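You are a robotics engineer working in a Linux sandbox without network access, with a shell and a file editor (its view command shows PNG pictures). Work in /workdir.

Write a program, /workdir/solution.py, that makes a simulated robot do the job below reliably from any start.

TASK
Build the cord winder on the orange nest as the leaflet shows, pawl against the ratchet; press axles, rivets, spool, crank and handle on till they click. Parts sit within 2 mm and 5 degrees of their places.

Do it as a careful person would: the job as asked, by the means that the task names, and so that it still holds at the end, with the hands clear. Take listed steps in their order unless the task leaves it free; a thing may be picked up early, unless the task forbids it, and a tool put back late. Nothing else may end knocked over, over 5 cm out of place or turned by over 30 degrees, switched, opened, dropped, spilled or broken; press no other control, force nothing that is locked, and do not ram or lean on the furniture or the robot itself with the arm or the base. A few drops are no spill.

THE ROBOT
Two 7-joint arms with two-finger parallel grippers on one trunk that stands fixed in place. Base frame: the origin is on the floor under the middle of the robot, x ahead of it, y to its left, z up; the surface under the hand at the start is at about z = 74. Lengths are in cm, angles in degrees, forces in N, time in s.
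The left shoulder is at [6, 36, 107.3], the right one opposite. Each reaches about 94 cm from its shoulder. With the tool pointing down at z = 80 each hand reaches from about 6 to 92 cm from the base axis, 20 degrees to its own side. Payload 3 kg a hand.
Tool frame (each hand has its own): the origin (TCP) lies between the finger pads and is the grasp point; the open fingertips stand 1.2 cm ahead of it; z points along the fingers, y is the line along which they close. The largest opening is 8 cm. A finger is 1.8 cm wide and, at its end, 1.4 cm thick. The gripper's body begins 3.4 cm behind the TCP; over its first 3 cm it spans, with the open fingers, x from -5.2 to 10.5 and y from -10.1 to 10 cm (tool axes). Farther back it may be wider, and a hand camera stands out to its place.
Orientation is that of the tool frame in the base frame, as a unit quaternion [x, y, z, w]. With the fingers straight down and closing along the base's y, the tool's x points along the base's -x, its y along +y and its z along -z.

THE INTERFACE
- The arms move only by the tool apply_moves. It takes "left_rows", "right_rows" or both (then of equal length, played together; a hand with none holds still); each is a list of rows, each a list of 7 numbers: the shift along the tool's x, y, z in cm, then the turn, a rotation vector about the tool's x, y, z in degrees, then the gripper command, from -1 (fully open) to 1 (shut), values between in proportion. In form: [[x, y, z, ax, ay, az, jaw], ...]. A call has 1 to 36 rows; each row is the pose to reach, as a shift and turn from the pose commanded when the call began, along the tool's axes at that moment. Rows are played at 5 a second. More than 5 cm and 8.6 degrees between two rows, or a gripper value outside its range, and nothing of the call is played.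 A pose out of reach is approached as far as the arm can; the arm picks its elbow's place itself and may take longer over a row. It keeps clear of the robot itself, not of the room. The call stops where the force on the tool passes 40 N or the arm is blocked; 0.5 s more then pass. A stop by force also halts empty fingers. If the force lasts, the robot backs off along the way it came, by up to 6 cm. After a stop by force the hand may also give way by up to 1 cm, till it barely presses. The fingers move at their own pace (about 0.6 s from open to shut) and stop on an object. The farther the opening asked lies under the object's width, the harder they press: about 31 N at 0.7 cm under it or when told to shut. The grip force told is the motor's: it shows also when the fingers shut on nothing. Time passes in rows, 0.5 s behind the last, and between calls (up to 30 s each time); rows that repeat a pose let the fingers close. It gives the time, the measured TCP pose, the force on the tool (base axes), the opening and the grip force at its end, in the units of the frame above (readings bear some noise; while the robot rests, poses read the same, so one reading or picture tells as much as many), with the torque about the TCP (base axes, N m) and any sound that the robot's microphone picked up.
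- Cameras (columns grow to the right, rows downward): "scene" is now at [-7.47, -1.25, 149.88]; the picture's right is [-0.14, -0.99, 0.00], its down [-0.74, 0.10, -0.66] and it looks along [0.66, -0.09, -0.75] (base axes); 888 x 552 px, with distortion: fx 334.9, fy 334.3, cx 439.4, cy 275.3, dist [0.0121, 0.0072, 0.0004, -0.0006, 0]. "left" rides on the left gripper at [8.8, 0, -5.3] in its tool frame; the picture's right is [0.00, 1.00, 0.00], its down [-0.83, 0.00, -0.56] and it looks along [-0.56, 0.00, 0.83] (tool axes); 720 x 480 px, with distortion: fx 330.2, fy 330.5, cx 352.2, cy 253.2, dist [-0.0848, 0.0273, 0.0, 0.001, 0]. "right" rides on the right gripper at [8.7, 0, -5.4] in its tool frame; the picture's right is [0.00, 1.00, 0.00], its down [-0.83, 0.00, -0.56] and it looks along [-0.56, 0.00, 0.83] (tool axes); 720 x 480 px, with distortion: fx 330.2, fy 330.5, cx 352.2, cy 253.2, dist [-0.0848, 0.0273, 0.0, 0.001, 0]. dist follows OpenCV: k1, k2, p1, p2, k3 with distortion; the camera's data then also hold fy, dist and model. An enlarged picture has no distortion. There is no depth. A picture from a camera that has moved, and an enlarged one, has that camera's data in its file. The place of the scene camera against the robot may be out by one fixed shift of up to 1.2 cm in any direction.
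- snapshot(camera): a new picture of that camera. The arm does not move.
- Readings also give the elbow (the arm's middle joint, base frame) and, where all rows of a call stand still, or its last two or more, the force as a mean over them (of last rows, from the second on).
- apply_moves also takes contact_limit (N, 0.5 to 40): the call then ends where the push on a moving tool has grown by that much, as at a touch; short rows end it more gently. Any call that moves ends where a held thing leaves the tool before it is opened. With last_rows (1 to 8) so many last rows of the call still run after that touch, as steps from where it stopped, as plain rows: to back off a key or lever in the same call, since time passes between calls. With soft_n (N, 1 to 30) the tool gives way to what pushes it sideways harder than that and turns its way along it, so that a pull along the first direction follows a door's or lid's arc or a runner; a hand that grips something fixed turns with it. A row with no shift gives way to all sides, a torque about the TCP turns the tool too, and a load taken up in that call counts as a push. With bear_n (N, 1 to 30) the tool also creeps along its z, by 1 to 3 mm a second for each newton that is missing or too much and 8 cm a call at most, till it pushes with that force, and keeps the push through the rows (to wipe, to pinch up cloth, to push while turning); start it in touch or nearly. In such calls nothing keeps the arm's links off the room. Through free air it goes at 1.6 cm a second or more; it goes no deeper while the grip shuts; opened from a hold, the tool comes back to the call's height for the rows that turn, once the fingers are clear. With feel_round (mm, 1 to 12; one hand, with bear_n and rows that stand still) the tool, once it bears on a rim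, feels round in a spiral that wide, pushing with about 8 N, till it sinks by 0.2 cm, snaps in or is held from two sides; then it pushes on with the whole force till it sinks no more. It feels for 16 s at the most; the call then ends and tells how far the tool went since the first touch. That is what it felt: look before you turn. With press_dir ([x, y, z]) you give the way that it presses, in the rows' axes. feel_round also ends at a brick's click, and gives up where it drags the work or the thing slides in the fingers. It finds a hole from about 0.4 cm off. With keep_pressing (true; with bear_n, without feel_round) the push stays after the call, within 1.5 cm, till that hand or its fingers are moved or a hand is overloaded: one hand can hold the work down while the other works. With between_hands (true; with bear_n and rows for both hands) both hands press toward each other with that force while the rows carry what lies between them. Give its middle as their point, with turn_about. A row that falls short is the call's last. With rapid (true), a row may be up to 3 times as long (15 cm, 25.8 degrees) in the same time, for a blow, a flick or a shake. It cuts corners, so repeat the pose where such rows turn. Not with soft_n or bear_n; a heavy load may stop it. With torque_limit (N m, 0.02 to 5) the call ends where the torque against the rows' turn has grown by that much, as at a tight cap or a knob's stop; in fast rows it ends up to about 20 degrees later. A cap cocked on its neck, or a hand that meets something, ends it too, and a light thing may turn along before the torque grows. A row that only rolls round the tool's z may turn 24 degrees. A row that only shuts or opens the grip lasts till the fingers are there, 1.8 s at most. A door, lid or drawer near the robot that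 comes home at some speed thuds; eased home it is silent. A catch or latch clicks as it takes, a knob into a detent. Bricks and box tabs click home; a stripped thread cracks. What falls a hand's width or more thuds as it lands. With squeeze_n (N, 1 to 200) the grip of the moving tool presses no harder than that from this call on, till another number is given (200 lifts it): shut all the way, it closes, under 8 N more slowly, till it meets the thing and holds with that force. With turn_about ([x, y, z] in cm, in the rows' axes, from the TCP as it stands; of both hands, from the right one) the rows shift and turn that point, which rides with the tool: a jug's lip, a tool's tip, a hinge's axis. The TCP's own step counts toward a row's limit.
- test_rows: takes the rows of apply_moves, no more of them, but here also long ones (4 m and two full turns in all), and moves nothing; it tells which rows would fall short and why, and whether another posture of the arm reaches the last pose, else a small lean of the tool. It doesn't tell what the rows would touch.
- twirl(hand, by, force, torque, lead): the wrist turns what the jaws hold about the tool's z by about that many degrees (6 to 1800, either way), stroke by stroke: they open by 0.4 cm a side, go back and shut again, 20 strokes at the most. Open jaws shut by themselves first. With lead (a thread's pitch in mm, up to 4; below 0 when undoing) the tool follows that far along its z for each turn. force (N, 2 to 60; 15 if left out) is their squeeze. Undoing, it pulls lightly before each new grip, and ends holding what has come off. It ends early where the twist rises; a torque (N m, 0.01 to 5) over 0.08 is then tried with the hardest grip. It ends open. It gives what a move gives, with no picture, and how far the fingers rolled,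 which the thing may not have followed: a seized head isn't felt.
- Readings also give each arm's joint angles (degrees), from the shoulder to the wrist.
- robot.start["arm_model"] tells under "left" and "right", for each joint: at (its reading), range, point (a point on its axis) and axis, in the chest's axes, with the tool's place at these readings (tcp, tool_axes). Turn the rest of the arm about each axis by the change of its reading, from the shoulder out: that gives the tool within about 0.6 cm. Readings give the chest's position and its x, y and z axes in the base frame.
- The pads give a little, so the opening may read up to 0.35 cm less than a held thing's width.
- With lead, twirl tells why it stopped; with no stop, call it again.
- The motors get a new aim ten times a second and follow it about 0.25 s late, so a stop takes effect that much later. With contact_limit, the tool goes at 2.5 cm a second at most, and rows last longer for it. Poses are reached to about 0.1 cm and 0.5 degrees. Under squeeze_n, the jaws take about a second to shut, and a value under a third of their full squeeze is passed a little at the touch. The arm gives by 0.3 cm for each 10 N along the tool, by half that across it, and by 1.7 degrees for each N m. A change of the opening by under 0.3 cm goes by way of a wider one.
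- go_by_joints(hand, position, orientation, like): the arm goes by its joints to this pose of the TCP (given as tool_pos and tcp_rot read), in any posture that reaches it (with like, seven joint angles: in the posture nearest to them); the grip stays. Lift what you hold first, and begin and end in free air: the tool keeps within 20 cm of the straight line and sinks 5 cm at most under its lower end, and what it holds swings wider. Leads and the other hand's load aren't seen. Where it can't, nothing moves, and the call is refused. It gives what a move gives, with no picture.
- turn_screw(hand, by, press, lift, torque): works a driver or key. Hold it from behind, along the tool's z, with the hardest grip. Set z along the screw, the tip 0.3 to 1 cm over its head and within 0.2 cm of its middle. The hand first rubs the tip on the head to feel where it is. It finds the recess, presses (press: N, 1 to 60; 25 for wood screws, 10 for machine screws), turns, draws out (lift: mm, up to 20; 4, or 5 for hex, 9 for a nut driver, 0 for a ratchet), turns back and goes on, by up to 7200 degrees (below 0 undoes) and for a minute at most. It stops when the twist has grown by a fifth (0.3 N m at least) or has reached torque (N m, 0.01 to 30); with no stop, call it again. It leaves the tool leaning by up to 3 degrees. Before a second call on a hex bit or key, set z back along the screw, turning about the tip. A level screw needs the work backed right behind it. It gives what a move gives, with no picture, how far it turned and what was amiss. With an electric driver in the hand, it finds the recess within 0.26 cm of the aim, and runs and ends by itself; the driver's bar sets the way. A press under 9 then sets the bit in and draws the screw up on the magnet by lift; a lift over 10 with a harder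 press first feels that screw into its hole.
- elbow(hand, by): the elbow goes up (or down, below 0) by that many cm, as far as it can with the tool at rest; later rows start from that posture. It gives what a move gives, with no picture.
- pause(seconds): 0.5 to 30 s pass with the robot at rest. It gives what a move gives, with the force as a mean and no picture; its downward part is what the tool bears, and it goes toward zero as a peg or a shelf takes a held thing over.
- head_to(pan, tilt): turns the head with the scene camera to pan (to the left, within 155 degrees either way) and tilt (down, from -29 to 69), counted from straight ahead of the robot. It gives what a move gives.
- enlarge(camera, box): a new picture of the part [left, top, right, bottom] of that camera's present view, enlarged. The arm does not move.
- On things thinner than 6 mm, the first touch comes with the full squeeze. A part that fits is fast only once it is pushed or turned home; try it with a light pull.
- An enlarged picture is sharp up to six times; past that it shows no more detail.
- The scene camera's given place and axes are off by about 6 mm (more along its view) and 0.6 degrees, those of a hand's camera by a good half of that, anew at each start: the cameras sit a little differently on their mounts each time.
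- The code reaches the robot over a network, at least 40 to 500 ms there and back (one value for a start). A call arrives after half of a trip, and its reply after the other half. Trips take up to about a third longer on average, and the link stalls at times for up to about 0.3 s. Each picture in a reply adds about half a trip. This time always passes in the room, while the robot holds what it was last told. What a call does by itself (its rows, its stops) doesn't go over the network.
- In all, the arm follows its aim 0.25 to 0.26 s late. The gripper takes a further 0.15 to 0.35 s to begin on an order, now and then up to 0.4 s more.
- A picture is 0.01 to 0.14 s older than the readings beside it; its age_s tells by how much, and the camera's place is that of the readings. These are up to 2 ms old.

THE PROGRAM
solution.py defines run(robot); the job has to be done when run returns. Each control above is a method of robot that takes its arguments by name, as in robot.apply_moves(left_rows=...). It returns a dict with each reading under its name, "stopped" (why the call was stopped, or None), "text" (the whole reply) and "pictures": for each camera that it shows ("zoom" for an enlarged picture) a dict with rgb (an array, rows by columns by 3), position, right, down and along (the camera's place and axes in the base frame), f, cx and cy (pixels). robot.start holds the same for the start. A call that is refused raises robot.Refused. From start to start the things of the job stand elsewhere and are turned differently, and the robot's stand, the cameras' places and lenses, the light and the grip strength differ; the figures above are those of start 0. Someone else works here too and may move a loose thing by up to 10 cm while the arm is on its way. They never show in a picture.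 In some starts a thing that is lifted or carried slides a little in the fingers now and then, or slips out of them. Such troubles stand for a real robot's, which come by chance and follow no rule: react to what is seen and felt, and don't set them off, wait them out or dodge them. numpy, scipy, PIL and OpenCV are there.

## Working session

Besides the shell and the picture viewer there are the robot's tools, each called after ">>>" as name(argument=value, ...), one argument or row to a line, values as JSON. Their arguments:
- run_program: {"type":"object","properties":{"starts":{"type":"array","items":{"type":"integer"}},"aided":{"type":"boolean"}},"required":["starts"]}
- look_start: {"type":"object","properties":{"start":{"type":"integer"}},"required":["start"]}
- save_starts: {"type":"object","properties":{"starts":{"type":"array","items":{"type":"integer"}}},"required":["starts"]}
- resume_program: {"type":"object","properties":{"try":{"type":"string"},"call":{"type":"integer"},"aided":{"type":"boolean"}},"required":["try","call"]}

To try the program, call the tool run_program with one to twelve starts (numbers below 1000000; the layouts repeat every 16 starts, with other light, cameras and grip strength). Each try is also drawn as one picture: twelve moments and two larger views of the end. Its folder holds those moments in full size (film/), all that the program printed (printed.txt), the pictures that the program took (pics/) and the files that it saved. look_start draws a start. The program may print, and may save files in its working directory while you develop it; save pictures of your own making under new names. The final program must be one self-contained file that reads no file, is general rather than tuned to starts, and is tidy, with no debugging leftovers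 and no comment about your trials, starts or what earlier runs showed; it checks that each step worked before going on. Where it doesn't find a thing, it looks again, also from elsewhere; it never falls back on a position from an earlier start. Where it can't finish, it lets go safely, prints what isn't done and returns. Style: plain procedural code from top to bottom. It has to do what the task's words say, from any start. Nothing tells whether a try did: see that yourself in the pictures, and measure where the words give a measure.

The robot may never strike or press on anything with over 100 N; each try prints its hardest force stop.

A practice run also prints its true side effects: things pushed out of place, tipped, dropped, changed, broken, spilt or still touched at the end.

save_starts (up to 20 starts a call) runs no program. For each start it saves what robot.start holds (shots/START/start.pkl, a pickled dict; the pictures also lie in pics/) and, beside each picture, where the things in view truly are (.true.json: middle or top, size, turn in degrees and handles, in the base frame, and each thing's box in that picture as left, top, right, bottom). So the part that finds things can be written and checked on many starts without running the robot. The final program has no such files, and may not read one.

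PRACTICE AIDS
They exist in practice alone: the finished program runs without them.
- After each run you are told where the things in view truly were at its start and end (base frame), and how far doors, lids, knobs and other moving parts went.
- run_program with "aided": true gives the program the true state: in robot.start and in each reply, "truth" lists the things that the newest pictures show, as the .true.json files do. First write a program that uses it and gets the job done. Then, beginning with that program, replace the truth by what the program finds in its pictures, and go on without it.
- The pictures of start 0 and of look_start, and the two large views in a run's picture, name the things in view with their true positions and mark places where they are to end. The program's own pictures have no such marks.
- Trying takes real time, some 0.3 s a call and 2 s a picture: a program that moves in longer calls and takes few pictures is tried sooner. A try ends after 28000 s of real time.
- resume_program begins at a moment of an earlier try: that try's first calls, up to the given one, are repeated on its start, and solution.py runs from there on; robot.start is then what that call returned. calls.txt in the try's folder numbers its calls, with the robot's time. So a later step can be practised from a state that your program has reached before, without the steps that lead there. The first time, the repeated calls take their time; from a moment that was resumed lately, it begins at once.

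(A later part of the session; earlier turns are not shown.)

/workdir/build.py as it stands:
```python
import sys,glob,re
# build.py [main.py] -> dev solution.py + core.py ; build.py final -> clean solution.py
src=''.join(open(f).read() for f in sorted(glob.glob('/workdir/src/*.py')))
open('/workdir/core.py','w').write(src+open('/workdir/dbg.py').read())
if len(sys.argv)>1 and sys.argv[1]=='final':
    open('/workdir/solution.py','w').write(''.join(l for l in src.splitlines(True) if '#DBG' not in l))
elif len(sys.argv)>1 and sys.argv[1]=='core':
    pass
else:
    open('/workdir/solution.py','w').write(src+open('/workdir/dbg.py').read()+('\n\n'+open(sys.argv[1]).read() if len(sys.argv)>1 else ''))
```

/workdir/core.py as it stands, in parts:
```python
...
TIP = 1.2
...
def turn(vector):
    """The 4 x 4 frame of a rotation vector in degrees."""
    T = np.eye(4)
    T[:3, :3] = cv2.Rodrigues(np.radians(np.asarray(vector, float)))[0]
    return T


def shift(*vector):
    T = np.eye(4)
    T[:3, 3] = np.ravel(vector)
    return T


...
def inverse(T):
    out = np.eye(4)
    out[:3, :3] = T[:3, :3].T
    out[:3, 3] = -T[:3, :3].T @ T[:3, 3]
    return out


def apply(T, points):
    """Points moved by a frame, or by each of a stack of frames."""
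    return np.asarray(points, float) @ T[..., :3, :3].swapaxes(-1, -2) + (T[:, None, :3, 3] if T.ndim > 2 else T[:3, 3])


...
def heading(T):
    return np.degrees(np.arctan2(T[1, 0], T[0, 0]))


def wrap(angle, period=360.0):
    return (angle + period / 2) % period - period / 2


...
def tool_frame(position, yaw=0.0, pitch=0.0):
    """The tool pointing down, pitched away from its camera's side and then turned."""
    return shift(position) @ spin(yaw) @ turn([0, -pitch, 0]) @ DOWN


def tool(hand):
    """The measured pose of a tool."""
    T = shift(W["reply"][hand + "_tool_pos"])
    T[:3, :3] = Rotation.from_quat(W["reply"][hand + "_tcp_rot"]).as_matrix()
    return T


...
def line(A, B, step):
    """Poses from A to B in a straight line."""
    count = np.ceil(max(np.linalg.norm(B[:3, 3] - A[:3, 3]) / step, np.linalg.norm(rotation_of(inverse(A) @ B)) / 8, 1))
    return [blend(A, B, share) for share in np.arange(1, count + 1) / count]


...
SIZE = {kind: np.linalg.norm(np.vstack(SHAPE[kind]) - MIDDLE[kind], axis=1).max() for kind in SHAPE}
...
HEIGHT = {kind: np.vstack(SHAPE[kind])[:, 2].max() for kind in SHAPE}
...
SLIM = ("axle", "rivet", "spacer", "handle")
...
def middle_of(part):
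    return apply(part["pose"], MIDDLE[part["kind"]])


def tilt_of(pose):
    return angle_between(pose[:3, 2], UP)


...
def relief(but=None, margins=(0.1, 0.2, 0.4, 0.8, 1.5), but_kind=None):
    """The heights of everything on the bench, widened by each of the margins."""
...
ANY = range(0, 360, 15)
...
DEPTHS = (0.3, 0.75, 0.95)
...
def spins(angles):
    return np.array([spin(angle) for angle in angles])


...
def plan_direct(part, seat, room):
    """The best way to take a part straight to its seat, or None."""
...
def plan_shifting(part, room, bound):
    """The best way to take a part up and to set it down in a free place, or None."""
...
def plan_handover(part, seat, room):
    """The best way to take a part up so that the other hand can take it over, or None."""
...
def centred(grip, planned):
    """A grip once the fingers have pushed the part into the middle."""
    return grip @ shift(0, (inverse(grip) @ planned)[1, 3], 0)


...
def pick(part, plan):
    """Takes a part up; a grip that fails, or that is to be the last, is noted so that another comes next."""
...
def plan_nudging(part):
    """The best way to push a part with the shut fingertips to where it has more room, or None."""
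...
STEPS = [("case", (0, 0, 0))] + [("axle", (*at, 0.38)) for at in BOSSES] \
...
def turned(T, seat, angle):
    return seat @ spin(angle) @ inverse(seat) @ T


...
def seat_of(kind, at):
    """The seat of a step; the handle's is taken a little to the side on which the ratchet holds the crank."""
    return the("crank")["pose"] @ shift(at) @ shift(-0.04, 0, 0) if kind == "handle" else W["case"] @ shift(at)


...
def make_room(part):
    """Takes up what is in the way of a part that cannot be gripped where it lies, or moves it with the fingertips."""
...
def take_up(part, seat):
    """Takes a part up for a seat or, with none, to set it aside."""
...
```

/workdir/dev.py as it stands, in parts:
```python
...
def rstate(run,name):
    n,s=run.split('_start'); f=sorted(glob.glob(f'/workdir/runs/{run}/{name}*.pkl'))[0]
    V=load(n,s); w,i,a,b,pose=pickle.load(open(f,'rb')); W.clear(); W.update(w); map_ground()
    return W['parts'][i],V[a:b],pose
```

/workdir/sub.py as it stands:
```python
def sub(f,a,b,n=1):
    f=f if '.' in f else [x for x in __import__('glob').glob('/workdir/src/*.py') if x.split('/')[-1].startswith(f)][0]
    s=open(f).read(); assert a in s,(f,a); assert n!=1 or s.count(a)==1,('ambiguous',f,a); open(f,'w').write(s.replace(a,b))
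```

View /workdir/pics/a.png

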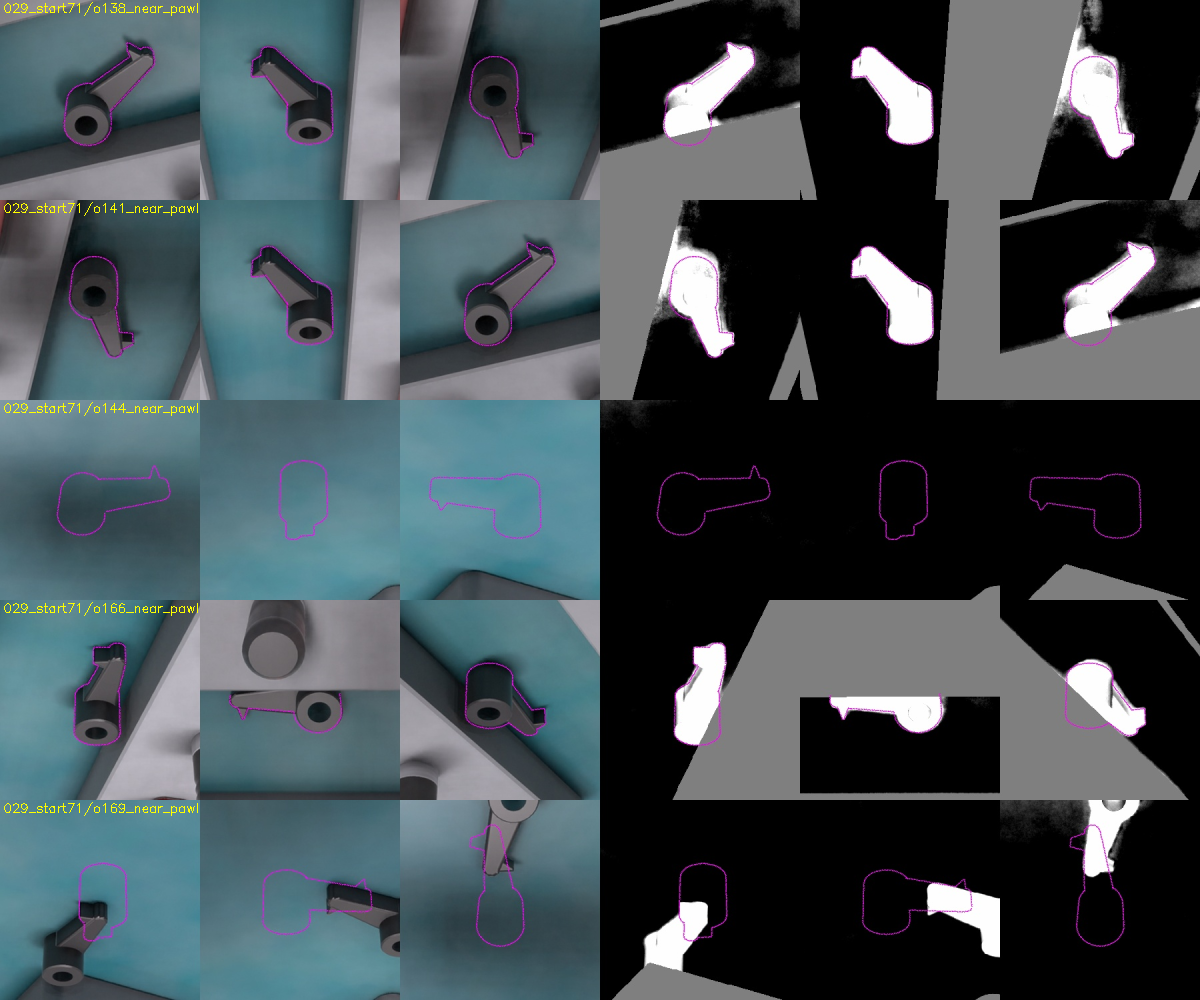

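```bash
cd /workdir && for r in 029_start71 029_start73; do awk '/DRAG/{print; f=1; n=0; next} f&&/play/{last[n++]=$0} f&&/travel/&&n>3{for(i=n-3;i<n;i++)print "     " last[i]; f=0}' runs/$r/log.txt | cut -c1-210 | sed 's/\[ *[0-9]* *[0-9]* v[0-9]*\]//; s/  */ /g' | head -36; done
```

```text
 DRAG pawl 14.8 [1. 0. 0.] left [58. 26.1 76. ] [ 0. -0. -1.]
 play left 1 {'contact_limit': 4.0} [57.97, 26.1, 75.94] miss [0.07 0.03 0. ] F [-0.1, -0.4, 0.4] w 0.0 
 play left 36 {'contact_limit': 8} [58.76, 26.11, 75.85] miss [-9.84 0.03 -0.11] F [0.4, 1.7, -0.4] w 0.0 stopped in row 5 (left hand): the force on the tool changed by as much as was ask
 play left 6 {} [58.49, 26.14, 79.96] miss [0.02 0.03 0.11] F [-0.5, -0.3, -0.1] w 0.0 
 DRAG pawl 14.1 [-1. -0. 0.] left [64.3 24.7 75.5] [-0. 0.22 -0.97]
 play left 36 {'contact_limit': 8} [53.59, 24.68, 75.43] miss [ 0.08 -0.08 -0.02] F [0.6, -0.1, -0.5] w 0.0 
 play left 12 {'contact_limit': 8} [50.0, 24.75, 75.41] miss [ 0.08 0.01 -0.05] F [-0.2, -0.8, -0.6] w 0.0 
 play left 6 {} [50.26, 23.9, 79.33] miss [-0.02 0.04 0.02] F [-0.6, 0.2, 0.7] w 0.0 
 DRAG pawl 12.7 [-1. -0. 0.] left [62.1 25.2 75.7] [ 0. 0. -1.]
 play left 36 {'contact_limit': 8} [51.44, 25.17, 75.75] miss [-0.01 0.01 0.09] F [-0.6, 0.6, -0.7] w 0.01 
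 play left 8 {'contact_limit': 8} [49.06, 25.2, 75.72] miss [-0.02 0.04 0.05] F [1.0, 0.5, 0.3] w 0.01 
 play left 6 {} [49.36, 25.31, 79.76] miss [0. 0.12 0.04] F [-1.2, 0.1, 0.1] w 0.01 
 DRAG axle 12.0 [ 1. -0. 0.] left [64.8 3. 75.9] [-0. -0. -1.]
 play left 1 {'contact_limit': 4.0} [64.82, 3.07, 75.92] miss [ 0.06 0.06 -0. ] F [0.3, 0.8, -0.5] w 0.0 
 play left 36 {'contact_limit': 8} [66.92, 2.98, 76.12] miss [-8.44 -0.05 0.21] F [-0.7, -0.3, 1.7] w 0.0 stopped in row 9 (left hand): the force on the tool changed by as much as was aske
 play left 6 {} [66.41, 3.01, 79.79] miss [-0.2 0.01 -0.33] F [0.6, -0.6, 0.7] w 0.0 
 DRAG axle 14.8 [-1. 0. 0.] left [71.1 3.8 75.6] [-0. -0. -1.]
 play left 1 {'contact_limit': 4.0} [71.07, 3.85, 75.62] miss [-0.03 0.04 0.01] F [-0.1, -0.1, -0.8] w 0.01 
 play left 36 {'contact_limit': 8} [66.43, 3.77, 75.92] miss [ 6.01 -0.06 0.31] F [-0.9, 0.1, 0.6] w 0.01 stopped in row 18 (left hand): the force on the tool changed by as much as was ask
 play left 6 {} [66.76, 3.86, 79.92] miss [0.06 0.07 0. ] F [-0.3, -0.4, -0.7] w 0.01 
 DRAG axle 12.7 [ 1. -0. 0.] left [62.4 3.1 75.9] [-0. -0. -1.]
 play left 1 {'contact_limit': 4.0} [62.43, 3.13, 75.9] miss [-0.04 -0.01 0.02] F [0.5, 0.2, 0.1] w 0.01 
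 play left 36 {'contact_limit': 8} [64.73, 3.16, 75.98] miss [-8.35 0.04 0.08] F [-0.2, -0.1, 0.1] w 0.01 stopped in row 10 (left hand): the force on the tool changed by as much as was as
 play left 6 {} [64.45, 3.12, 79.85] miss [ 0.02 -0.04 -0.13] F [0.0, 0.0, -0.7] w 0.01 
 DRAG axle 2.2 [-0.87 0.5 0. ] left [71.8 1.6 75.6] [-0. -0. -1.]
 play left 1 {'contact_limit': 4.0} [71.82, 1.63, 75.51] miss [ 0.05 -0.01 -0. ] F [-1.0, -0.3, 0.3] w 0.0 
 play left 9 {'contact_limit': 8} [69.67, 2.82, 75.57] miss [ 0.06 -0.03 -0.01] F [-0.1, 0.2, -0.6] w 0.0 
 play left 6 {} [69.94, 2.62, 79.51] miss [ 0.01 -0.05 -0.06] F [-0.2, 0.2, 0.5] w 0.0 
 DRAG axle 12.0 [-1. 0. 0.] right [69.4 3.1 76. ] [ 0. 0.21 -0.98]
 play right 36 {'contact_limit': 8} [58.57, 3.03, 76.01] miss [ 0.02 -0.07 0.04] F [-0.7, -1.4, 0.7] w 0.01 
 play right 5 {'contact_limit': 8} [57.03, 3.07, 75.97] miss [-0.03 -0.02 -0.01] F [0.4, 0.0, 0.0] w 0.01 
 play right 6 {} [57.29, 2.17, 79.91] miss [-0.04 -0.06 0.03] F [-0.2, 0.1, 0.0] w 0.01 
 DRAG axle 11.3 [-0.26 -0.97 0. ] left [58.1 3.9 76. ] [-0.05 -0.2 -0.98]
 play left 1 {'contact_limit': 4.0} [58.1, 3.94, 76.02] miss [0.06 0.06 0.01] F [-0.2, 0.5, -0.7] w 0.0 
 play left 36 {'contact_limit': 8} [57.64, 1.99, 76.12] miss [2.32 8.42 0.14] F [0.4, 1.1, 2.5] w 0.0 stopped in row 9 (left hand): the force on the tool changed by as much as was asked; t
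 play left 6 {} [57.85, 3.19, 79.92] miss [-0.08 0.1 -0.11] F [-0.1, 0.4, 0.1] w 0.0 
 DRAG axle 0.8 [-0.5 -0.87 0. ] left [59.2 3.6 75.5] [ 0.05 -0.2 -0.98]
 play left 1 {'contact_limit': 4.0} [59.25, 3.55, 75.43] miss [ 0.05 -0.07 0.03] F [0.1, 0.8, -0.1] w 0.0 
 play left 4 {'contact_limit': 8} [58.6, 2.53, 75.45] miss [-0.03 -0.08 -0.02] F [0.1, -0.5, -0.8] w 0.0 
 play left 6 {} [58.47, 3.65, 79.25] miss [-0.06 0.07 -0.12] F [-0.2, -0.7, -0.6] w 0.0 
 DRAG axle 0.8 [-0.5 -0.87 0. ] left [58.8 3.5 75.4] [ 0.05 -0.2 -0.98]
 play left 1 {'contact_limit': 4.0} [58.8, 3.43, 75.4] miss [-0.04 -0.07 -0.1 ] F [0.1, -0.9, 0.5] w 0.0 
 play left 4 {'contact_limit': 8} [58.28, 2.52, 75.39] miss [-0.02 -0.05 -0.05] F [0.4, -0.1, -0.4] w 0.0 
 play left 6 {} [58.23, 3.59, 79.24] miss [ 0.01 -0. -0.06] F [-0.1, 0.3, 0.4] w 0.0 
 DRAG axle 0.8 [-0.5 -0.87 0. ] left [58.8 3.4 75.4] [ 0.05 -0.2 -0.98]
 play left 1 {'contact_limit': 4.0} [58.81, 3.35, 75.44] miss [ 0.04 -0.15 0.03] F [-0.5, -0.7, 0.4] w 0.0 
 play left 4 {'contact_limit': 8} [58.25, 2.5, 75.44] miss [-0.01 0.02 0. ] F [-0.7, 1.0, 0.1] w 0.0 
 play left 6 {} [58.18, 3.59, 79.31] miss [-0.01 0.03 -0.04] F [-1.1, 0.8, 0.2] w 0.0 
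```

```bash
cd /workdir && cat > e.py <<'EOF'
from sub import sub
sub('50', '''            for depth in (0.75,) if lean % 180 == 0 else depths:
                for height in np.arange(low - 1.3, high + 1.3, 0.1 if lean % 90 == 0 or high - low < 1.5 else 0.2):
                    G = tool_frame([0, 0, height], 0, lean) @ shift(0, 0, -depth)
''', '''            offsets = [(aside, 0.75) for aside in ASIDES] if lean % 180 == 0 else [(0, depth) for depth in depths]
            for aside, depth in offsets:
                for height in np.arange(low - 1.3, high + 1.3, 0.1 if lean % 90 == 0 or high - low < 1.5 else 0.2):
                    G = tool_frame([0, 0, height], 0, lean) @ shift(aside, 0, -depth)
''')
sub('50', '''                        grips.append({"G": round_it @ G, "width": width, "firm": main and length > 0.3 and depth in DEPTHS and lean % 15 == 0,
                                      "cost": min(cost, 1.8 + cost / 9) + 1.2 * (length < min(0.25, 0.8 * (high - low)))})
    for yaw, roll, depth in product((-90, 90), (84, 90, 96), (0.75, 0.85, 0.95)) if kind in SLIM else ():
        G = shift(0, 0, HEIGHT[kind] / 2) @ turn([0, roll, 0]) @ tool_frame([0, 0, depth], yaw)
        grips.append({"G": spins(ANY) @ G, "width": HEIGHT[kind] + 0.04, "cost": 2 + depth, "firm": False})
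''', '''                        cost = min(cost, 1.8 + cost / 9) + 1.2 * (length < min(0.25, 0.8 * (high - low))) + 4 * abs(aside)
                        firm = main and length > 0.3 and depth in DEPTHS and lean % 15 == 0 and aside == 0
                        grips.append({"G": round_it @ G, "width": width, "firm": firm, "cost": cost})
    for yaw, roll, depth, aside in product((-90, 90), (84, 90, 96), (0.75, 0.85, 0.95), ASIDES) if kind in SLIM else ():
        G = shift(0, 0, HEIGHT[kind] / 2) @ turn([0, roll, 0]) @ tool_frame([0, aside, depth], yaw)
        grips.append({"G": spins(ANY) @ G, "width": HEIGHT[kind] + 0.04, "cost": 2 + depth + 4 * abs(aside), "firm": False})
''')
sub('50', '''DEPTHS = (0.3, 0.75, 0.95)
''', '''DEPTHS = (0.3, 0.75, 0.95)
ASIDES = (0, -0.3, 0.3, -0.55, 0.55)
''')
sub('70', '''def take_up(part, seat):
    """Takes a part up for a seat or, with none, to set it aside."""
    room = relief(part)
    plan = seat is not None and (plan_direct(part, seat, room) or plan_shifting(part, room, 6) or plan_handover(part, seat, room))
    plan = plan or plan_shifting(part, room, 20)
    if plan:
        pick(part, plan)
    else:
        make_room(part)
''', '''def take_up(part, seat):
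    """Takes a part up for a seat or, with none, to set it aside; the fingers turn a slim, lying part into line."""
    room, lying = relief(part), part["kind"] in SLIM and 60 < tilt_of(part["pose"]) < 120
    for skew in (0, -9, 9, -18, 18) if lying else (0,):
        lined = dict(part, pose=turned(part["pose"], shift(middle_of(part)), skew))
        plan = seat is not None and (plan_direct(lined, seat, room) or plan_shifting(lined, room, 6) or plan_handover(lined, seat, room))
        plan = plan or plan_shifting(lined, room, 20)
        if plan and (skew == 0 or plan["opening"] > plan["width"] + 1):
            return pick(part, dict(plan, pose=lined["pose"]))
    make_room(part)
''')
sub('60', '''    hand, T = plan["hand"], part["pose"] @ plan["G"]
''', '''    hand, pose = plan["hand"], plan.get("pose", part["pose"])
    T = pose @ plan["G"]
''')
sub('60', '''centred(inverse(part["pose"]) @ tool(hand), plan["G"])''', '''centred(inverse(pose) @ tool(hand), plan["G"])''')
sub('60', '''                poses.append(shift(back, aside, 0) @ T)
                costs.append(height + abs(aside + touching.mean()))
''', '''                met = body[(abs(body[:, 1] - aside - touching.mean()) < np.ptp(touching) / 2 + 0.1) & (body[:, 2] > height - 0.25)]
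                if len(met) and met[met[:, 0] < met[:, 0].min() + 0.45, 2].max() > height + 0.35:
                    poses.append(shift(back, aside, 0) @ T)
                    costs.append(height + abs(aside + touching.mean()))
''')
sub('60', '''    """Poses of the shut fingertips behind some points that rest on z = 0, for a push along x, and their costs."""''', '''    """Poses of the shut fingertips for a push along x on points that rest on z = 0, without riding up, and their costs."""''')
sub('70', '''    part["doubts"] += score <= enough
''', '''    part["doubts"] = 0 if score > max(enough, 0.65) else part["doubts"] + (score <= enough)
''')
sub('70', '''    for _ in range(45):''', '''    for _ in range(70):''')
sub('70', '''W["searches"] > 7 or sum(trouble is not None for trouble in troubles) > 6''', '''W["searches"] > 12 or sum(trouble is not None for trouble in troubles) > 9''')
EOF
python3 e.py; python3 build.py core; cat > e2.py <<'EOF'
from dev import *
import core
def show_plan(part,plan): 
    T=plan.get('pose',part['pose'])@plan['G']; print('  PICK',round(plan['cost'],2),plan['hand'],'w',plan['width'],'open',plan['opening'],'skew',round(wrap(heading(plan['pose'])-heading(part['pose']))),'z',np.round(T[:3,2],2),'tip',np.round(apply(plan['G'],[0,0,TIP]),2))
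def show_drag(part,plan): print('  DRAG',round(plan['length'],1),np.round(plan['away'],2),np.round(plan['T'][:3,3],2),np.round(plan['T'][:3,2],2))
core.pick=show_plan; core.drag=show_drag; core.locate=lambda p,v:True; core.close_views=lambda p:[]
for run,name in (('029_start73','o085_near'),('029_start73','o088_near'),('029_start73','o097_near'),('029_start73','o121_near'),('029_start73','o176_near'),('029_start73','o198_near'),('029_start71','o138_near'),('029_start71','o166_near')):
    part,views,pose=rstate(run,name); part['pose']=pose; t=time.time()
    at=[s[1] for s in STEPS if s[0]==part['kind']][0]
    print(run,name,np.round(middle_of(part),1))
    try: take_up(part,seat_of(part['kind'],at))
    except Trouble as e: print('  ',e)
    p=plan_nudging(part); p and show_drag(part,p)
    print('  %.1fs'%(time.time()-t))
EOF
timeout 500 python3 e2.py
```

```text
029_start73 o085_near [67.5  3.  74.4]
  PICK 5.76 right w 1.1 open 2.5 skew -18 z [-0.01  0.16 -0.99] tip [-0.24  0.    1.36]
  DRAG 12.0 [ 1. -0.  0.] [64.83  3.03 75.61] [-0. -0. -1.]
  7.9s
029_start73 o088_near [68.3  3.  74.4]
  DRAG 10.6 [ 1. -0.  0.] [65.46  3.14 75.39] [-0.   -0.22 -0.97]
  DRAG 10.6 [ 1. -0.  0.] [65.46  3.14 75.39] [-0.   -0.22 -0.97]
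  7.7s
029_start73 o097_near [65.9  2.5 74.4]
  DRAG 12.0 [-1.  0.  0.] [69.08  3.15 75.68] [ 0.    0.21 -0.98]
  DRAG 12.0 [-1.  0.  0.] [69.08  3.15 75.68] [ 0.    0.21 -0.98]
  7.3s
029_start73 o121_near [58.7  0.8 74.4]
  PICK 18.16 right w 3.46 open 4.859999999999999 skew -18 z [ 0.25 -0.07 -0.97] tip [-0.24 -0.06  1.74]
  DRAG 2.2 [0. 1. 0.] [57.09 -3.07 75.32] [ 0. -0. -1.]
  4.0s
029_start73 o176_near [58.7 -1.4 74.4]
  DRAG 4.3 [0. 1. 0.] [57.39 -5.05 75.39] [ 0.22 -0.   -0.97]
  DRAG 4.3 [0. 1. 0.] [57.39 -5.05 75.39] [ 0.22 -0.   -0.97]
  5.7s
029_start73 o198_near [57.7 -1.  74.4]
  PICK 16.67 left w 3.46 open 4.859999999999999 skew -18 z [ 0.26 -0.   -0.97] tip [-0.24 -0.06  1.74]
  DRAG 5.0 [-0.5  -0.87  0.  ] [57.84  2.73 75.39] [ 0.05 -0.2  -0.98]
  5.3s
029_start71 o138_near [61.5 26.1 74.5]
  PICK 4.05 left w 1.3 open 1.9 skew 0 z [-0.  0. -1.] tip [-0.3   0.    0.75]
  DRAG 14.1 [-1. -0.  0.] [64.33 24.73 75.46] [-0.    0.22 -0.97]
  4.5s
029_start71 o166_near [59.7 26.6 74.5]
  PICK 4.47 left w 1.3 open 2.7 skew 0 z [-0. -0. -1.] tip [-0.28 -0.12  0.75]
  DRAG 12.7 [-1. -0.  0.] [62.08 25.16 75.67] [ 0.  0. -1.]
  2.2s
```

```bash
cd /workdir && cat > e.py <<'EOF'
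from sub import sub
sub('60', '''if SIZE[kind] < 2.2 else np.eye(6)''', '''if SIZE[kind] < 2.2 and part["firm"] else np.eye(6)''')
EOF
python3 e.py; python3 build.py core; cat mock.py; cat mc.py; cat runmc.sh; nproc
```

```text
"""Kinematic mock: runs the whole state machine on a layout without physics or pictures."""
from dev import *
import sys,copy,traceback
C=core
class Mock:
    class Refused(Exception): pass
    def __init__(s,start):
        s.start=start; s.T={}; s.j={}; s.w={h:8. for h in SIDE}; s.n=0; s.heard=''; s.truth=None; s.obj={h:0 for h in SIDE}
        for h in SIDE:
            s.T[h]=tool_frame([44,38*SIDE[h],104]); s.j[h]=posture(h,s.T[h])
    def reply(s):
        s.n+=1; r={'stopped':None,'clock':s.n,'heard':s.heard}; s.heard=''
        for h in SIDE:
            r.update({h+'_tool_pos':s.T[h][:3,3].copy(),h+'_tcp_rot':Rotation.from_matrix(s.T[h][:3,:3]).as_quat(),h+'_force':[0,0,0],h+'_grip_width':s.w[h],h+'_joint angles':s.j[h]})
        return r
    def check(s,h,T,what):
        room=s.room; pts=apply(T,gripper_skin(s.w[h]))
        hr=headroom(pts,room); g=gap_between(pts[::2],apply(s.T[OTHER[h]],gripper_skin(s.w[OTHER[h]]))[::2])
        if hr<-0.05 and not s.__dict__.get('touch'): say('!! HIT',what,h,np.round(T[:3,3],1),round(hr,2))
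        if g<0.15: say('!! HANDS',what,h,round(g,2))
    def apply_moves(s,left_rows=None,right_rows=None,**o):
        h='left' if left_rows else 'right'; rows=left_rows or right_rows; T0=s.T[h]; prev=np.zeros(6)
        s.room=relief(s.__dict__.get('target'),[0.0])[0.0]
        for r in rows:
            if np.linalg.norm(np.array(r[:3])-prev[:3])>5 or np.linalg.norm(rotation_of(inverse(turn(prev[3:]))@turn(r[3:6])))>8.6: raise s.Refused('row too long')
            prev=np.array(r[:6]); T=T0@shift(r[:3])@turn(r[3:6]); s.w[h]=max((1-r[6])*4,s.obj[h] if r[6]>0.99 else 0); s.check(h,T,'row')
        j=posture(h,T,0)
        if j is None: say('!! ROW OUT OF REACH',h,np.round(T[:3,3],1))
        else: s.j[h]=j
        s.T[h]=T; return s.reply()
    def go_by_joints(s,hand,position,orientation,like):
        T=shift(position); T[:3,:3]=Rotation.from_quat(orientation).as_matrix(); s.room=relief(None,[0.0])[0.0]
        for q in np.linspace(s.j[hand],like,8)[1:]: s.check(hand,arm_frames(hand,q)[0],'travel')
        s.T[hand]=T; s.j[hand]=np.array(like); return s.reply()
    def pause(s,seconds): return s.reply()
OUT=[]
def say(*a):
    t=' '.join(map(str,a))
    if not OUT or OUT[-1][:14]!=t[:14] or t[0]!='!': OUT.append(t)
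def lg(*a):
    if a[0] in('PICK',) and sum(o.startswith(a[1]+':') for o in OUT)>4+2*COUNT[a[1]]: say('LOOP'); pickle.dump({k:v for k,v in W.items() if k!='ground'},open(f'/tmp/trouble{os.getpid()}.pkl','wb')); raise SystemExit
    if a[0] in('PICK',): say(a[1]+':'+a[2][0]+'%.1f'%a[4]+('/%d'%a[8] if a[8] else ''))
    elif a[0] in('SET DOWN',): say('down%.1f'%a[2])
    elif a[0]=='TROUBLE': say(*a,[f.name for f in traceback.extract_tb(sys.exc_info()[2])][2:]); pickle.dump({k:v for k,v in W.items() if k!='ground'},open(f'/tmp/trouble{os.getpid()}.pkl','wb')); raise SystemExit(' '.join(OUT))
    elif a[0] in('HANDOVER','DRAG','PUSH DOWN','REFUSED'): say(*a[:3])
C.log=lg; C.log_hand=C.record=C.keep=lambda *a:None; C.versus_truth=lambda *a:''
C.shoot=lambda cam,*a:{'hands':[(tool(cam),0)],'camera':cam}
C.mark_change=lambda *a:None
C.still_there=lambda *a:True
def measure(part,views):
    p=part['pose']; k=part['kind']
    if 'dropped' in part:
        del part['dropped']
        for _ in range(6 * (not on_nest(part))): p=settled(k,p)
    if k=='spacer' and tilt_of(p)>90: p=p@shift(0,0,.8)@turn([180,0,0])
    if k in ROUND:
        p=p@spin(np.random.rand()*360)
        p=squared(p)
        if k in TOOTHED: p=p@spin((np.random.rand()-.5)*PITCH[k])
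    return p,1
C.measure=measure
C.pose_in_hand=lambda part,views:(views[0]['hands'][0][0]@inverse(part['grip']),1)
C.seen_on_seat=lambda part,seat,views:(inverse(seat)@part['pose'],1)
def accept(part,seat,offset,views): part['pose']=seat@spin(heading(offset)); part['seat']=inverse(W['case'])@part['pose']; W['before']=[]
C.accept=accept
def sink(hand,T):
    play(hand,[T]); p=held(hand)
    if not p or p['kind'] in CLICKING: W['clicks']+=1
    return 0
C.sink=sink
_pick,_let,_sg,_drag=C.pick,C.let_go,C.second_grip,C.drag
def pick(part,plan):
    W['robot'].obj[plan['hand']]=plan['width']; W['robot'].target=part; _pick(part,plan); W['robot'].target=None
def let_go(hand,o):
    p=held(hand); W['robot'].target=p; W['robot'].obj[hand]=0
    if p: p['dropped']=1
    _let(hand,o); W['robot'].target=None
def second_grip(G,*a):
    r=_sg(G,*a)
    for h in SIDE:
        if held(h): W['robot'].obj[OTHER[h]]=r[2]
    return r
def drag(part,plan):
    W['robot'].obj={h:0 for h in SIDE}; W['robot'].target=part; r=_drag(part,plan); W['robot'].target=None
    if part['nudges']>7: say('NUDGE LOOP'); raise SystemExit
    if part['kind']!='cover':
        m=middle_of(part); room=relief(part,[0])[0]
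        for _ in range(30):
            P=shift(m+np.r_[np.random.randn(2)*0.2,0])@spin(np.random.randn()*25)@shift(-m)@part['pose']
            if headroom(apply(P,SKIN[part['kind']]),room)>-0.1: part['pose']=P; break
        part['pose']=shift(0,0,-max(headroom(apply(part['pose'],SKIN[part['kind']]),room),0))@part['pose']
C.pick,C.let_go,C.second_grip,C.drag=pick,let_go,second_grip,drag
def nobench(): W['searches']+=1
C.search_bench=nobench
def setup(s):
    W.clear(); W.update(pickle.load(open(f'pics/W{s}.pkl','rb'))); map_ground()
    for p in W['parts']: p.update(tried=[],lifts=0,doubts=0,balks=0,misses=0,nudges=0)
    for p in W['parts']:
        if p['kind']=='spacer' and s in(13,15) and np.linalg.norm(middle_of(p)[:2]-({13:[73,28.5],15:[53.6,10.4]}[s]))<1:
            p['pose']=shift(*{13:[73,28.5],15:[53.6,10.4]}[s],W['table']+0.6)@spin({13:0,15:90}[s])@turn([90,0,0])@shift(0,0,-0.4)
        if p['kind']=='case' and s==6: p['pose']=p['pose']@spin(180)
    R=W['robot']=Mock(None); W.update(reply=R.reply(),clicks=0,searches=0,case=W['nest'],opening={h:8. for h in SIDE}); W['aim']={h:tool(h) for h in SIDE}
    return R
if __name__=='__main__':
  for s in map(int,sys.argv[1:]):
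    R=setup(s); t=time.time(); del OUT[:]
    try:
        for st in STEPS: install(*st); say('|')
        finish()
    except Exception as e: say('FAILED',repr(e))
    except SystemExit: say('/tmp/trouble%d.pkl'%os.getpid())
    print(s,f'{time.time()-t:.0f}s',R.n,' '.join(OUT),flush=True)
from vm import *
import mock
def scenario(seed):
    rng=np.random.default_rng(seed); np.random.seed(seed)
    s=int(rng.choice([0,1,2,3,5,7,8,10,11,12,14])); k=int(rng.choice([1,2,3,4,5,6,7,7,8,9,10,12,13,14,15,16,16,17,18,18]))
    R=setup(s)
    for p in W['parts']:
        if on_nest(p): p['pose']=shift(0,0,-1.2)@shift(-22-rng.random()*8,30*rng.choice([-1,1])+rng.random()*8,0)@p['pose']
    jump(k); kind=STEPS[k][0]
    same=[p for p in W['parts'] if p['kind']==kind and 'seat' not in p]; p=same[0]
    for q in same[1:]: W['parts']=[x for x in W['parts'] if x is not q]
    room=relief(p,[0,0.1]); h=room[0]; h=np.maximum(h,cv2.erode(room[0.1],np.ones((3,3),np.uint8)))
    P=np.eye(4); P[:3,:3]=Rotation.random(random_state=rng).as_matrix(); P=shift(40,0,80)@P
    for _ in range(6): P=settled(kind,P)
    P=shift(-apply(P,MIDDLE[kind])*[1,1,0])@shift(0,0,-W['table'])@P
    for _ in range(2000):
        at=[rng.uniform(-20,20),rng.uniform(-18,9),0] if rng.random()<.5 else [rng.uniform(-13,13),rng.uniform(-8,7),0]
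        Q=shift(apply(W['nest'],at)*[1,1,0])@P
        pts=apply(Q,SKIN[kind]); z=-headroom(pts,h)
        if abs(h[cells(apply(Q,MIDDLE[kind]))]-z)<0.06 and min(abs(z-W['table']-v) for v in (0,1.2,1.4,4.9))<0.06: break
    Q=shift(0,0,z)@Q
    if rng.random()<.35:
        d=apply(spin(rng.random()*360),[.1,0,0])
        for _ in range(50):
            N=shift(d)@Q
            if headroom(apply(N,SKIN[kind]),h)<-0.06 or h[cells(apply(N,MIDDLE[kind]))]<z-.1: break
            Q=N
    p['pose']=Q; W['searches']=3
    return s,k,p,'%s L%d k%d tilt %d at %s'%(kind,s,k,tilt_of(Q),np.round(apply(inverse(W['nest']),middle_of(p)),1))
if __name__=='__main__':
  for seed in map(int,sys.argv[1:]):
    s,k,p,desc=scenario(seed); t=time.time(); del OUT[:]; ok='OK'
    try: install(*STEPS[k])
    except Exception as e: ok='FAIL'; say(repr(e))
    except SystemExit: ok='FAIL'
    print(seed,ok,desc,f'{time.time()-t:.0f}s',' '.join(OUT),flush=True)
#!/bin/bash
rm -f /tmp/mc.txt; echo "$@" | tr ' ' '\n' | OMP_NUM_THREADS=1 OPENBLAS_NUM_THREADS=1 xargs -P2 -n5 sh -c 'timeout 1200 python3 mc.py "$@" >> /tmp/mc.txt 2>&1' _
2
```

```bash
cd /workdir && ls && wc -l src/* && cat runmock.sh && cat build.py && cat m.py
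```

```text
__pycache__
brief.py
build.py
cal_test.py
cal_test2.py
cal_test3.py
core.py
dbg.py
dev.py
e.py
e2.py
ev_close.py
ev_hand.py
ev_survey.py
lg.sh
lib0.py
m.py
m_survey.py
mc.py
mock.py
mont.py
pics
runmc.sh
runmock.sh
runs
shots
show_truth.py
solution.py
src
src_bak10
src_bak11
src_bak6
src_bak8
src_bak9
st1.py
st2.py
start0
sub.py
t.py
t2.py
t3.py
t4.py
vm.py
   382 src/10_base.py
   140 src/15_shapes.py
   103 src/20_calib.py
   160 src/30_see.py
    93 src/33_room.py
   192 src/35_fit.py
   154 src/37_inspect.py
   118 src/40_survey.py
   327 src/50_grips.py
   316 src/60_handling.py
   361 src/70_assembly.py
  2346 total
#!/bin/bash
# runmock.sh layouts... (two at a time), output in /tmp/mock.txt
rm -f /tmp/mock.txt; echo "$@" | tr ' ' '\n' | OMP_NUM_THREADS=1 OPENBLAS_NUM_THREADS=1 xargs -P2 -I{} sh -c 'timeout 500 python3 mock.py {} >> /tmp/mock.txt 2>&1'
import sys,glob,re
# build.py [main.py] -> dev solution.py + core.py ; build.py final -> clean solution.py
src=''.join(open(f).read() for f in sorted(glob.glob('/workdir/src/*.py')))
open('/workdir/core.py','w').write(src+open('/workdir/dbg.py').read())
if len(sys.argv)>1 and sys.argv[1]=='final':
    open('/workdir/solution.py','w').write(''.join(l for l in src.splitlines(True) if '#DBG' not in l))
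elif len(sys.argv)>1 and sys.argv[1]=='core':
    pass
else:
    open('/workdir/solution.py','w').write(src+open('/workdir/dbg.py').read()+('\n\n'+open(sys.argv[1]).read() if len(sys.argv)>1 else ''))
import resource
def main():
    if "nest" not in W:
        prepare()
        log("nest", W["nest"][:3, 3], heading(W["nest"]))
    for k, step in enumerate(STEPS):
        if k < W.get("done", 0): continue
        install(*step)
        W["done"] = k + 1
        dump("s%d" % k)
        log("RSS", resource.getrusage(resource.RUSAGE_SELF).ru_maxrss // 1024, "cpu", round(_time.process_time()))
    print("ALL DONE")

def run(robot):
    begin(robot)
    guarded(main)
    finish()
```

```bash
cd /workdir && python3 build.py core && (timeout 570 ./runmock.sh 9 7 0 1 2 3 4 5; cat /tmp/mock.txt | tail -40); nproc
```

```text
7 101s 926 yellow:r0.4 down0.0 green:r1.2 down0.0 case:l1.2 down0.0 case:r1.1 | axle:r0.5 | axle:r0.4 | axle:l4.3/1 HANDOVER axle 1.88 | axle:l0.6 | blue:r0.9 | yellow:r0.9 | pawl:l3.6 down0.0 pawl:r2.0/15 | green:r1.1 | spacer:l2.1 | spacer:l2.2 | cover:r2.8/15 | rivet:r2.4/15 | rivet:r1.5 | rivet:l2.2/15 | rivet:r4.1/30 | crank:r1.2 | spool:r0.5 | handle:r0.6 |
9 102s 958 yellow:r0.5 down0.0 case:l1.5/15 down0.2 case:r1.1 | axle:r5.9/5 HANDOVER axle 1.95 | axle:r0.5 | axle:r0.4 | axle:l0.7 | blue:r1.0 | yellow:r0.9 | pawl:l2.4 | green:r1.2 | spacer:r4.1/15 down0.2 spacer:r2.3 | spacer:r2.1 | DRAG cover 4.5 cover:r0.6 | rivet:l4.6/15 HANDOVER rivet 2.12 | rivet:l2.0 | rivet:l1.7 | rivet:l1.8 | crank:r3.6/15 | spool:r0.5 | handle:r0.6 |
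0 99s 919 blue:r0.4 down0.0 spacer:r1.7 down0.2 case:l3.9/15 | axle:l0.5 | axle:r0.4 | axle:l0.5 | axle:l0.5 | blue:l0.9/15 | yellow:r1.2/21 | pawl:l2.1 | green:r1.2 | spacer:r2.1 | spacer:l2.1 | cover:r1.0 | rivet:r4.3/16 HANDOVER rivet 2.28 | rivet:l1.6 | rivet:l1.5 | rivet:l2.8 | crank:l4.0/21 down1.8 crank:l1.2 | spool:r0.5 | handle:r1.2 |
1 110s 973 spacer:l1.5 down0.2 green:r1.1 down0.0 case:l1.2 down0.0 case:r1.1 | axle:l0.5 | axle:r0.5 | axle:l0.5 | axle:l0.6 | blue:l0.9 | yellow:r0.9 | pawl:l2.2 | green:l1.2 | spacer:l2.1 | spacer:l2.1 | DRAG cover 4.5 cover:r1.0 | rivet:l3.5/1 HANDOVER rivet 2.27 | rivet:r2.0 | rivet:l1.5 | rivet:l1.6 | crank:r4.6/15 down2.6 crank:l1.5 | spool:r0.6 | handle:r1.0/15 |
2 100s 882 spool:r0.5/2 down0.0 case:l1.3 down0.0 case:l1.1 | axle:l0.5 | axle:l0.5 | axle:l0.5 | axle:l0.6 | blue:r1.0 | yellow:r1.0 | pawl:l2.1/15 | green:l1.2 | spacer:l2.1 | spacer:r2.1 | DRAG cover 3.5 cover:r1.4 down0.0 cover:r0.5 | rivet:l1.5 | rivet:r1.7 | rivet:l1.5 | rivet:l2.4/15 | crank:r1.3 | spool:l0.5 | handle:l0.6 |
3 102s 866 green:r1.1 down0.0 spacer:r1.7 down0.2 case:l1.4 down0.2 case:l1.1 | axle:l0.5 | axle:l0.5 | axle:l0.4 | axle:l0.5 | blue:r0.9 | yellow:r1.0/15 | pawl:l2.2/15 | green:r1.1 | spacer:r2.1 | spacer:r2.1 | cover:r0.6 | rivet:r1.6 | rivet:r1.5 | rivet:l1.6 | rivet:l1.6 | crank:r1.2 | spool:r0.5 | handle:l0.7 |
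4 119s 988 handle:r0.5 down0.0 yellow:r0.7/15 down0.2 case:l2.7/15 down0.7 case:r1.2 | axle:r1.2/15 | axle:l3.8/8 HANDOVER axle 1.4 | axle:l1.1/15 | axle:l1.1/15 | blue:r1.1/15 | yellow:r0.9 | pawl:l2.6/15 down0.2 pawl:r2.0/15 | green:r1.2 | spacer:l2.5 | spacer:l2.9/15 | DRAG cover 4.5 cover:r1.6/15 | rivet:l1.6 | rivet:r1.5 | rivet:l1.6 | rivet:l3.8/10 HANDOVER rivet 2.32 | crank:r1.3 | spool:r0.9 | handle:r0.6 |
5 112s 929 spacer:l1.6 down0.2 crank:l2.4/15 down0.2 case:l1.2 down0.0 case:r1.1 | axle:r4.5/1 HANDOVER axle 1.73 | axle:l0.5 | axle:l0.5 | axle:l0.6 | blue:l1.0 | yellow:r0.9 | pawl:l2.1/15 | green:l1.2 | spacer:l2.1 | spacer:r2.1 | cover:r1.0 | rivet:l2.2 | rivet:l2.3/15 | rivet:l1.5 | rivet:l3.6/8 HANDOVER rivet 2.24 | crank:l1.2 | spool:r0.5 | handle:l0.6 |
2
```

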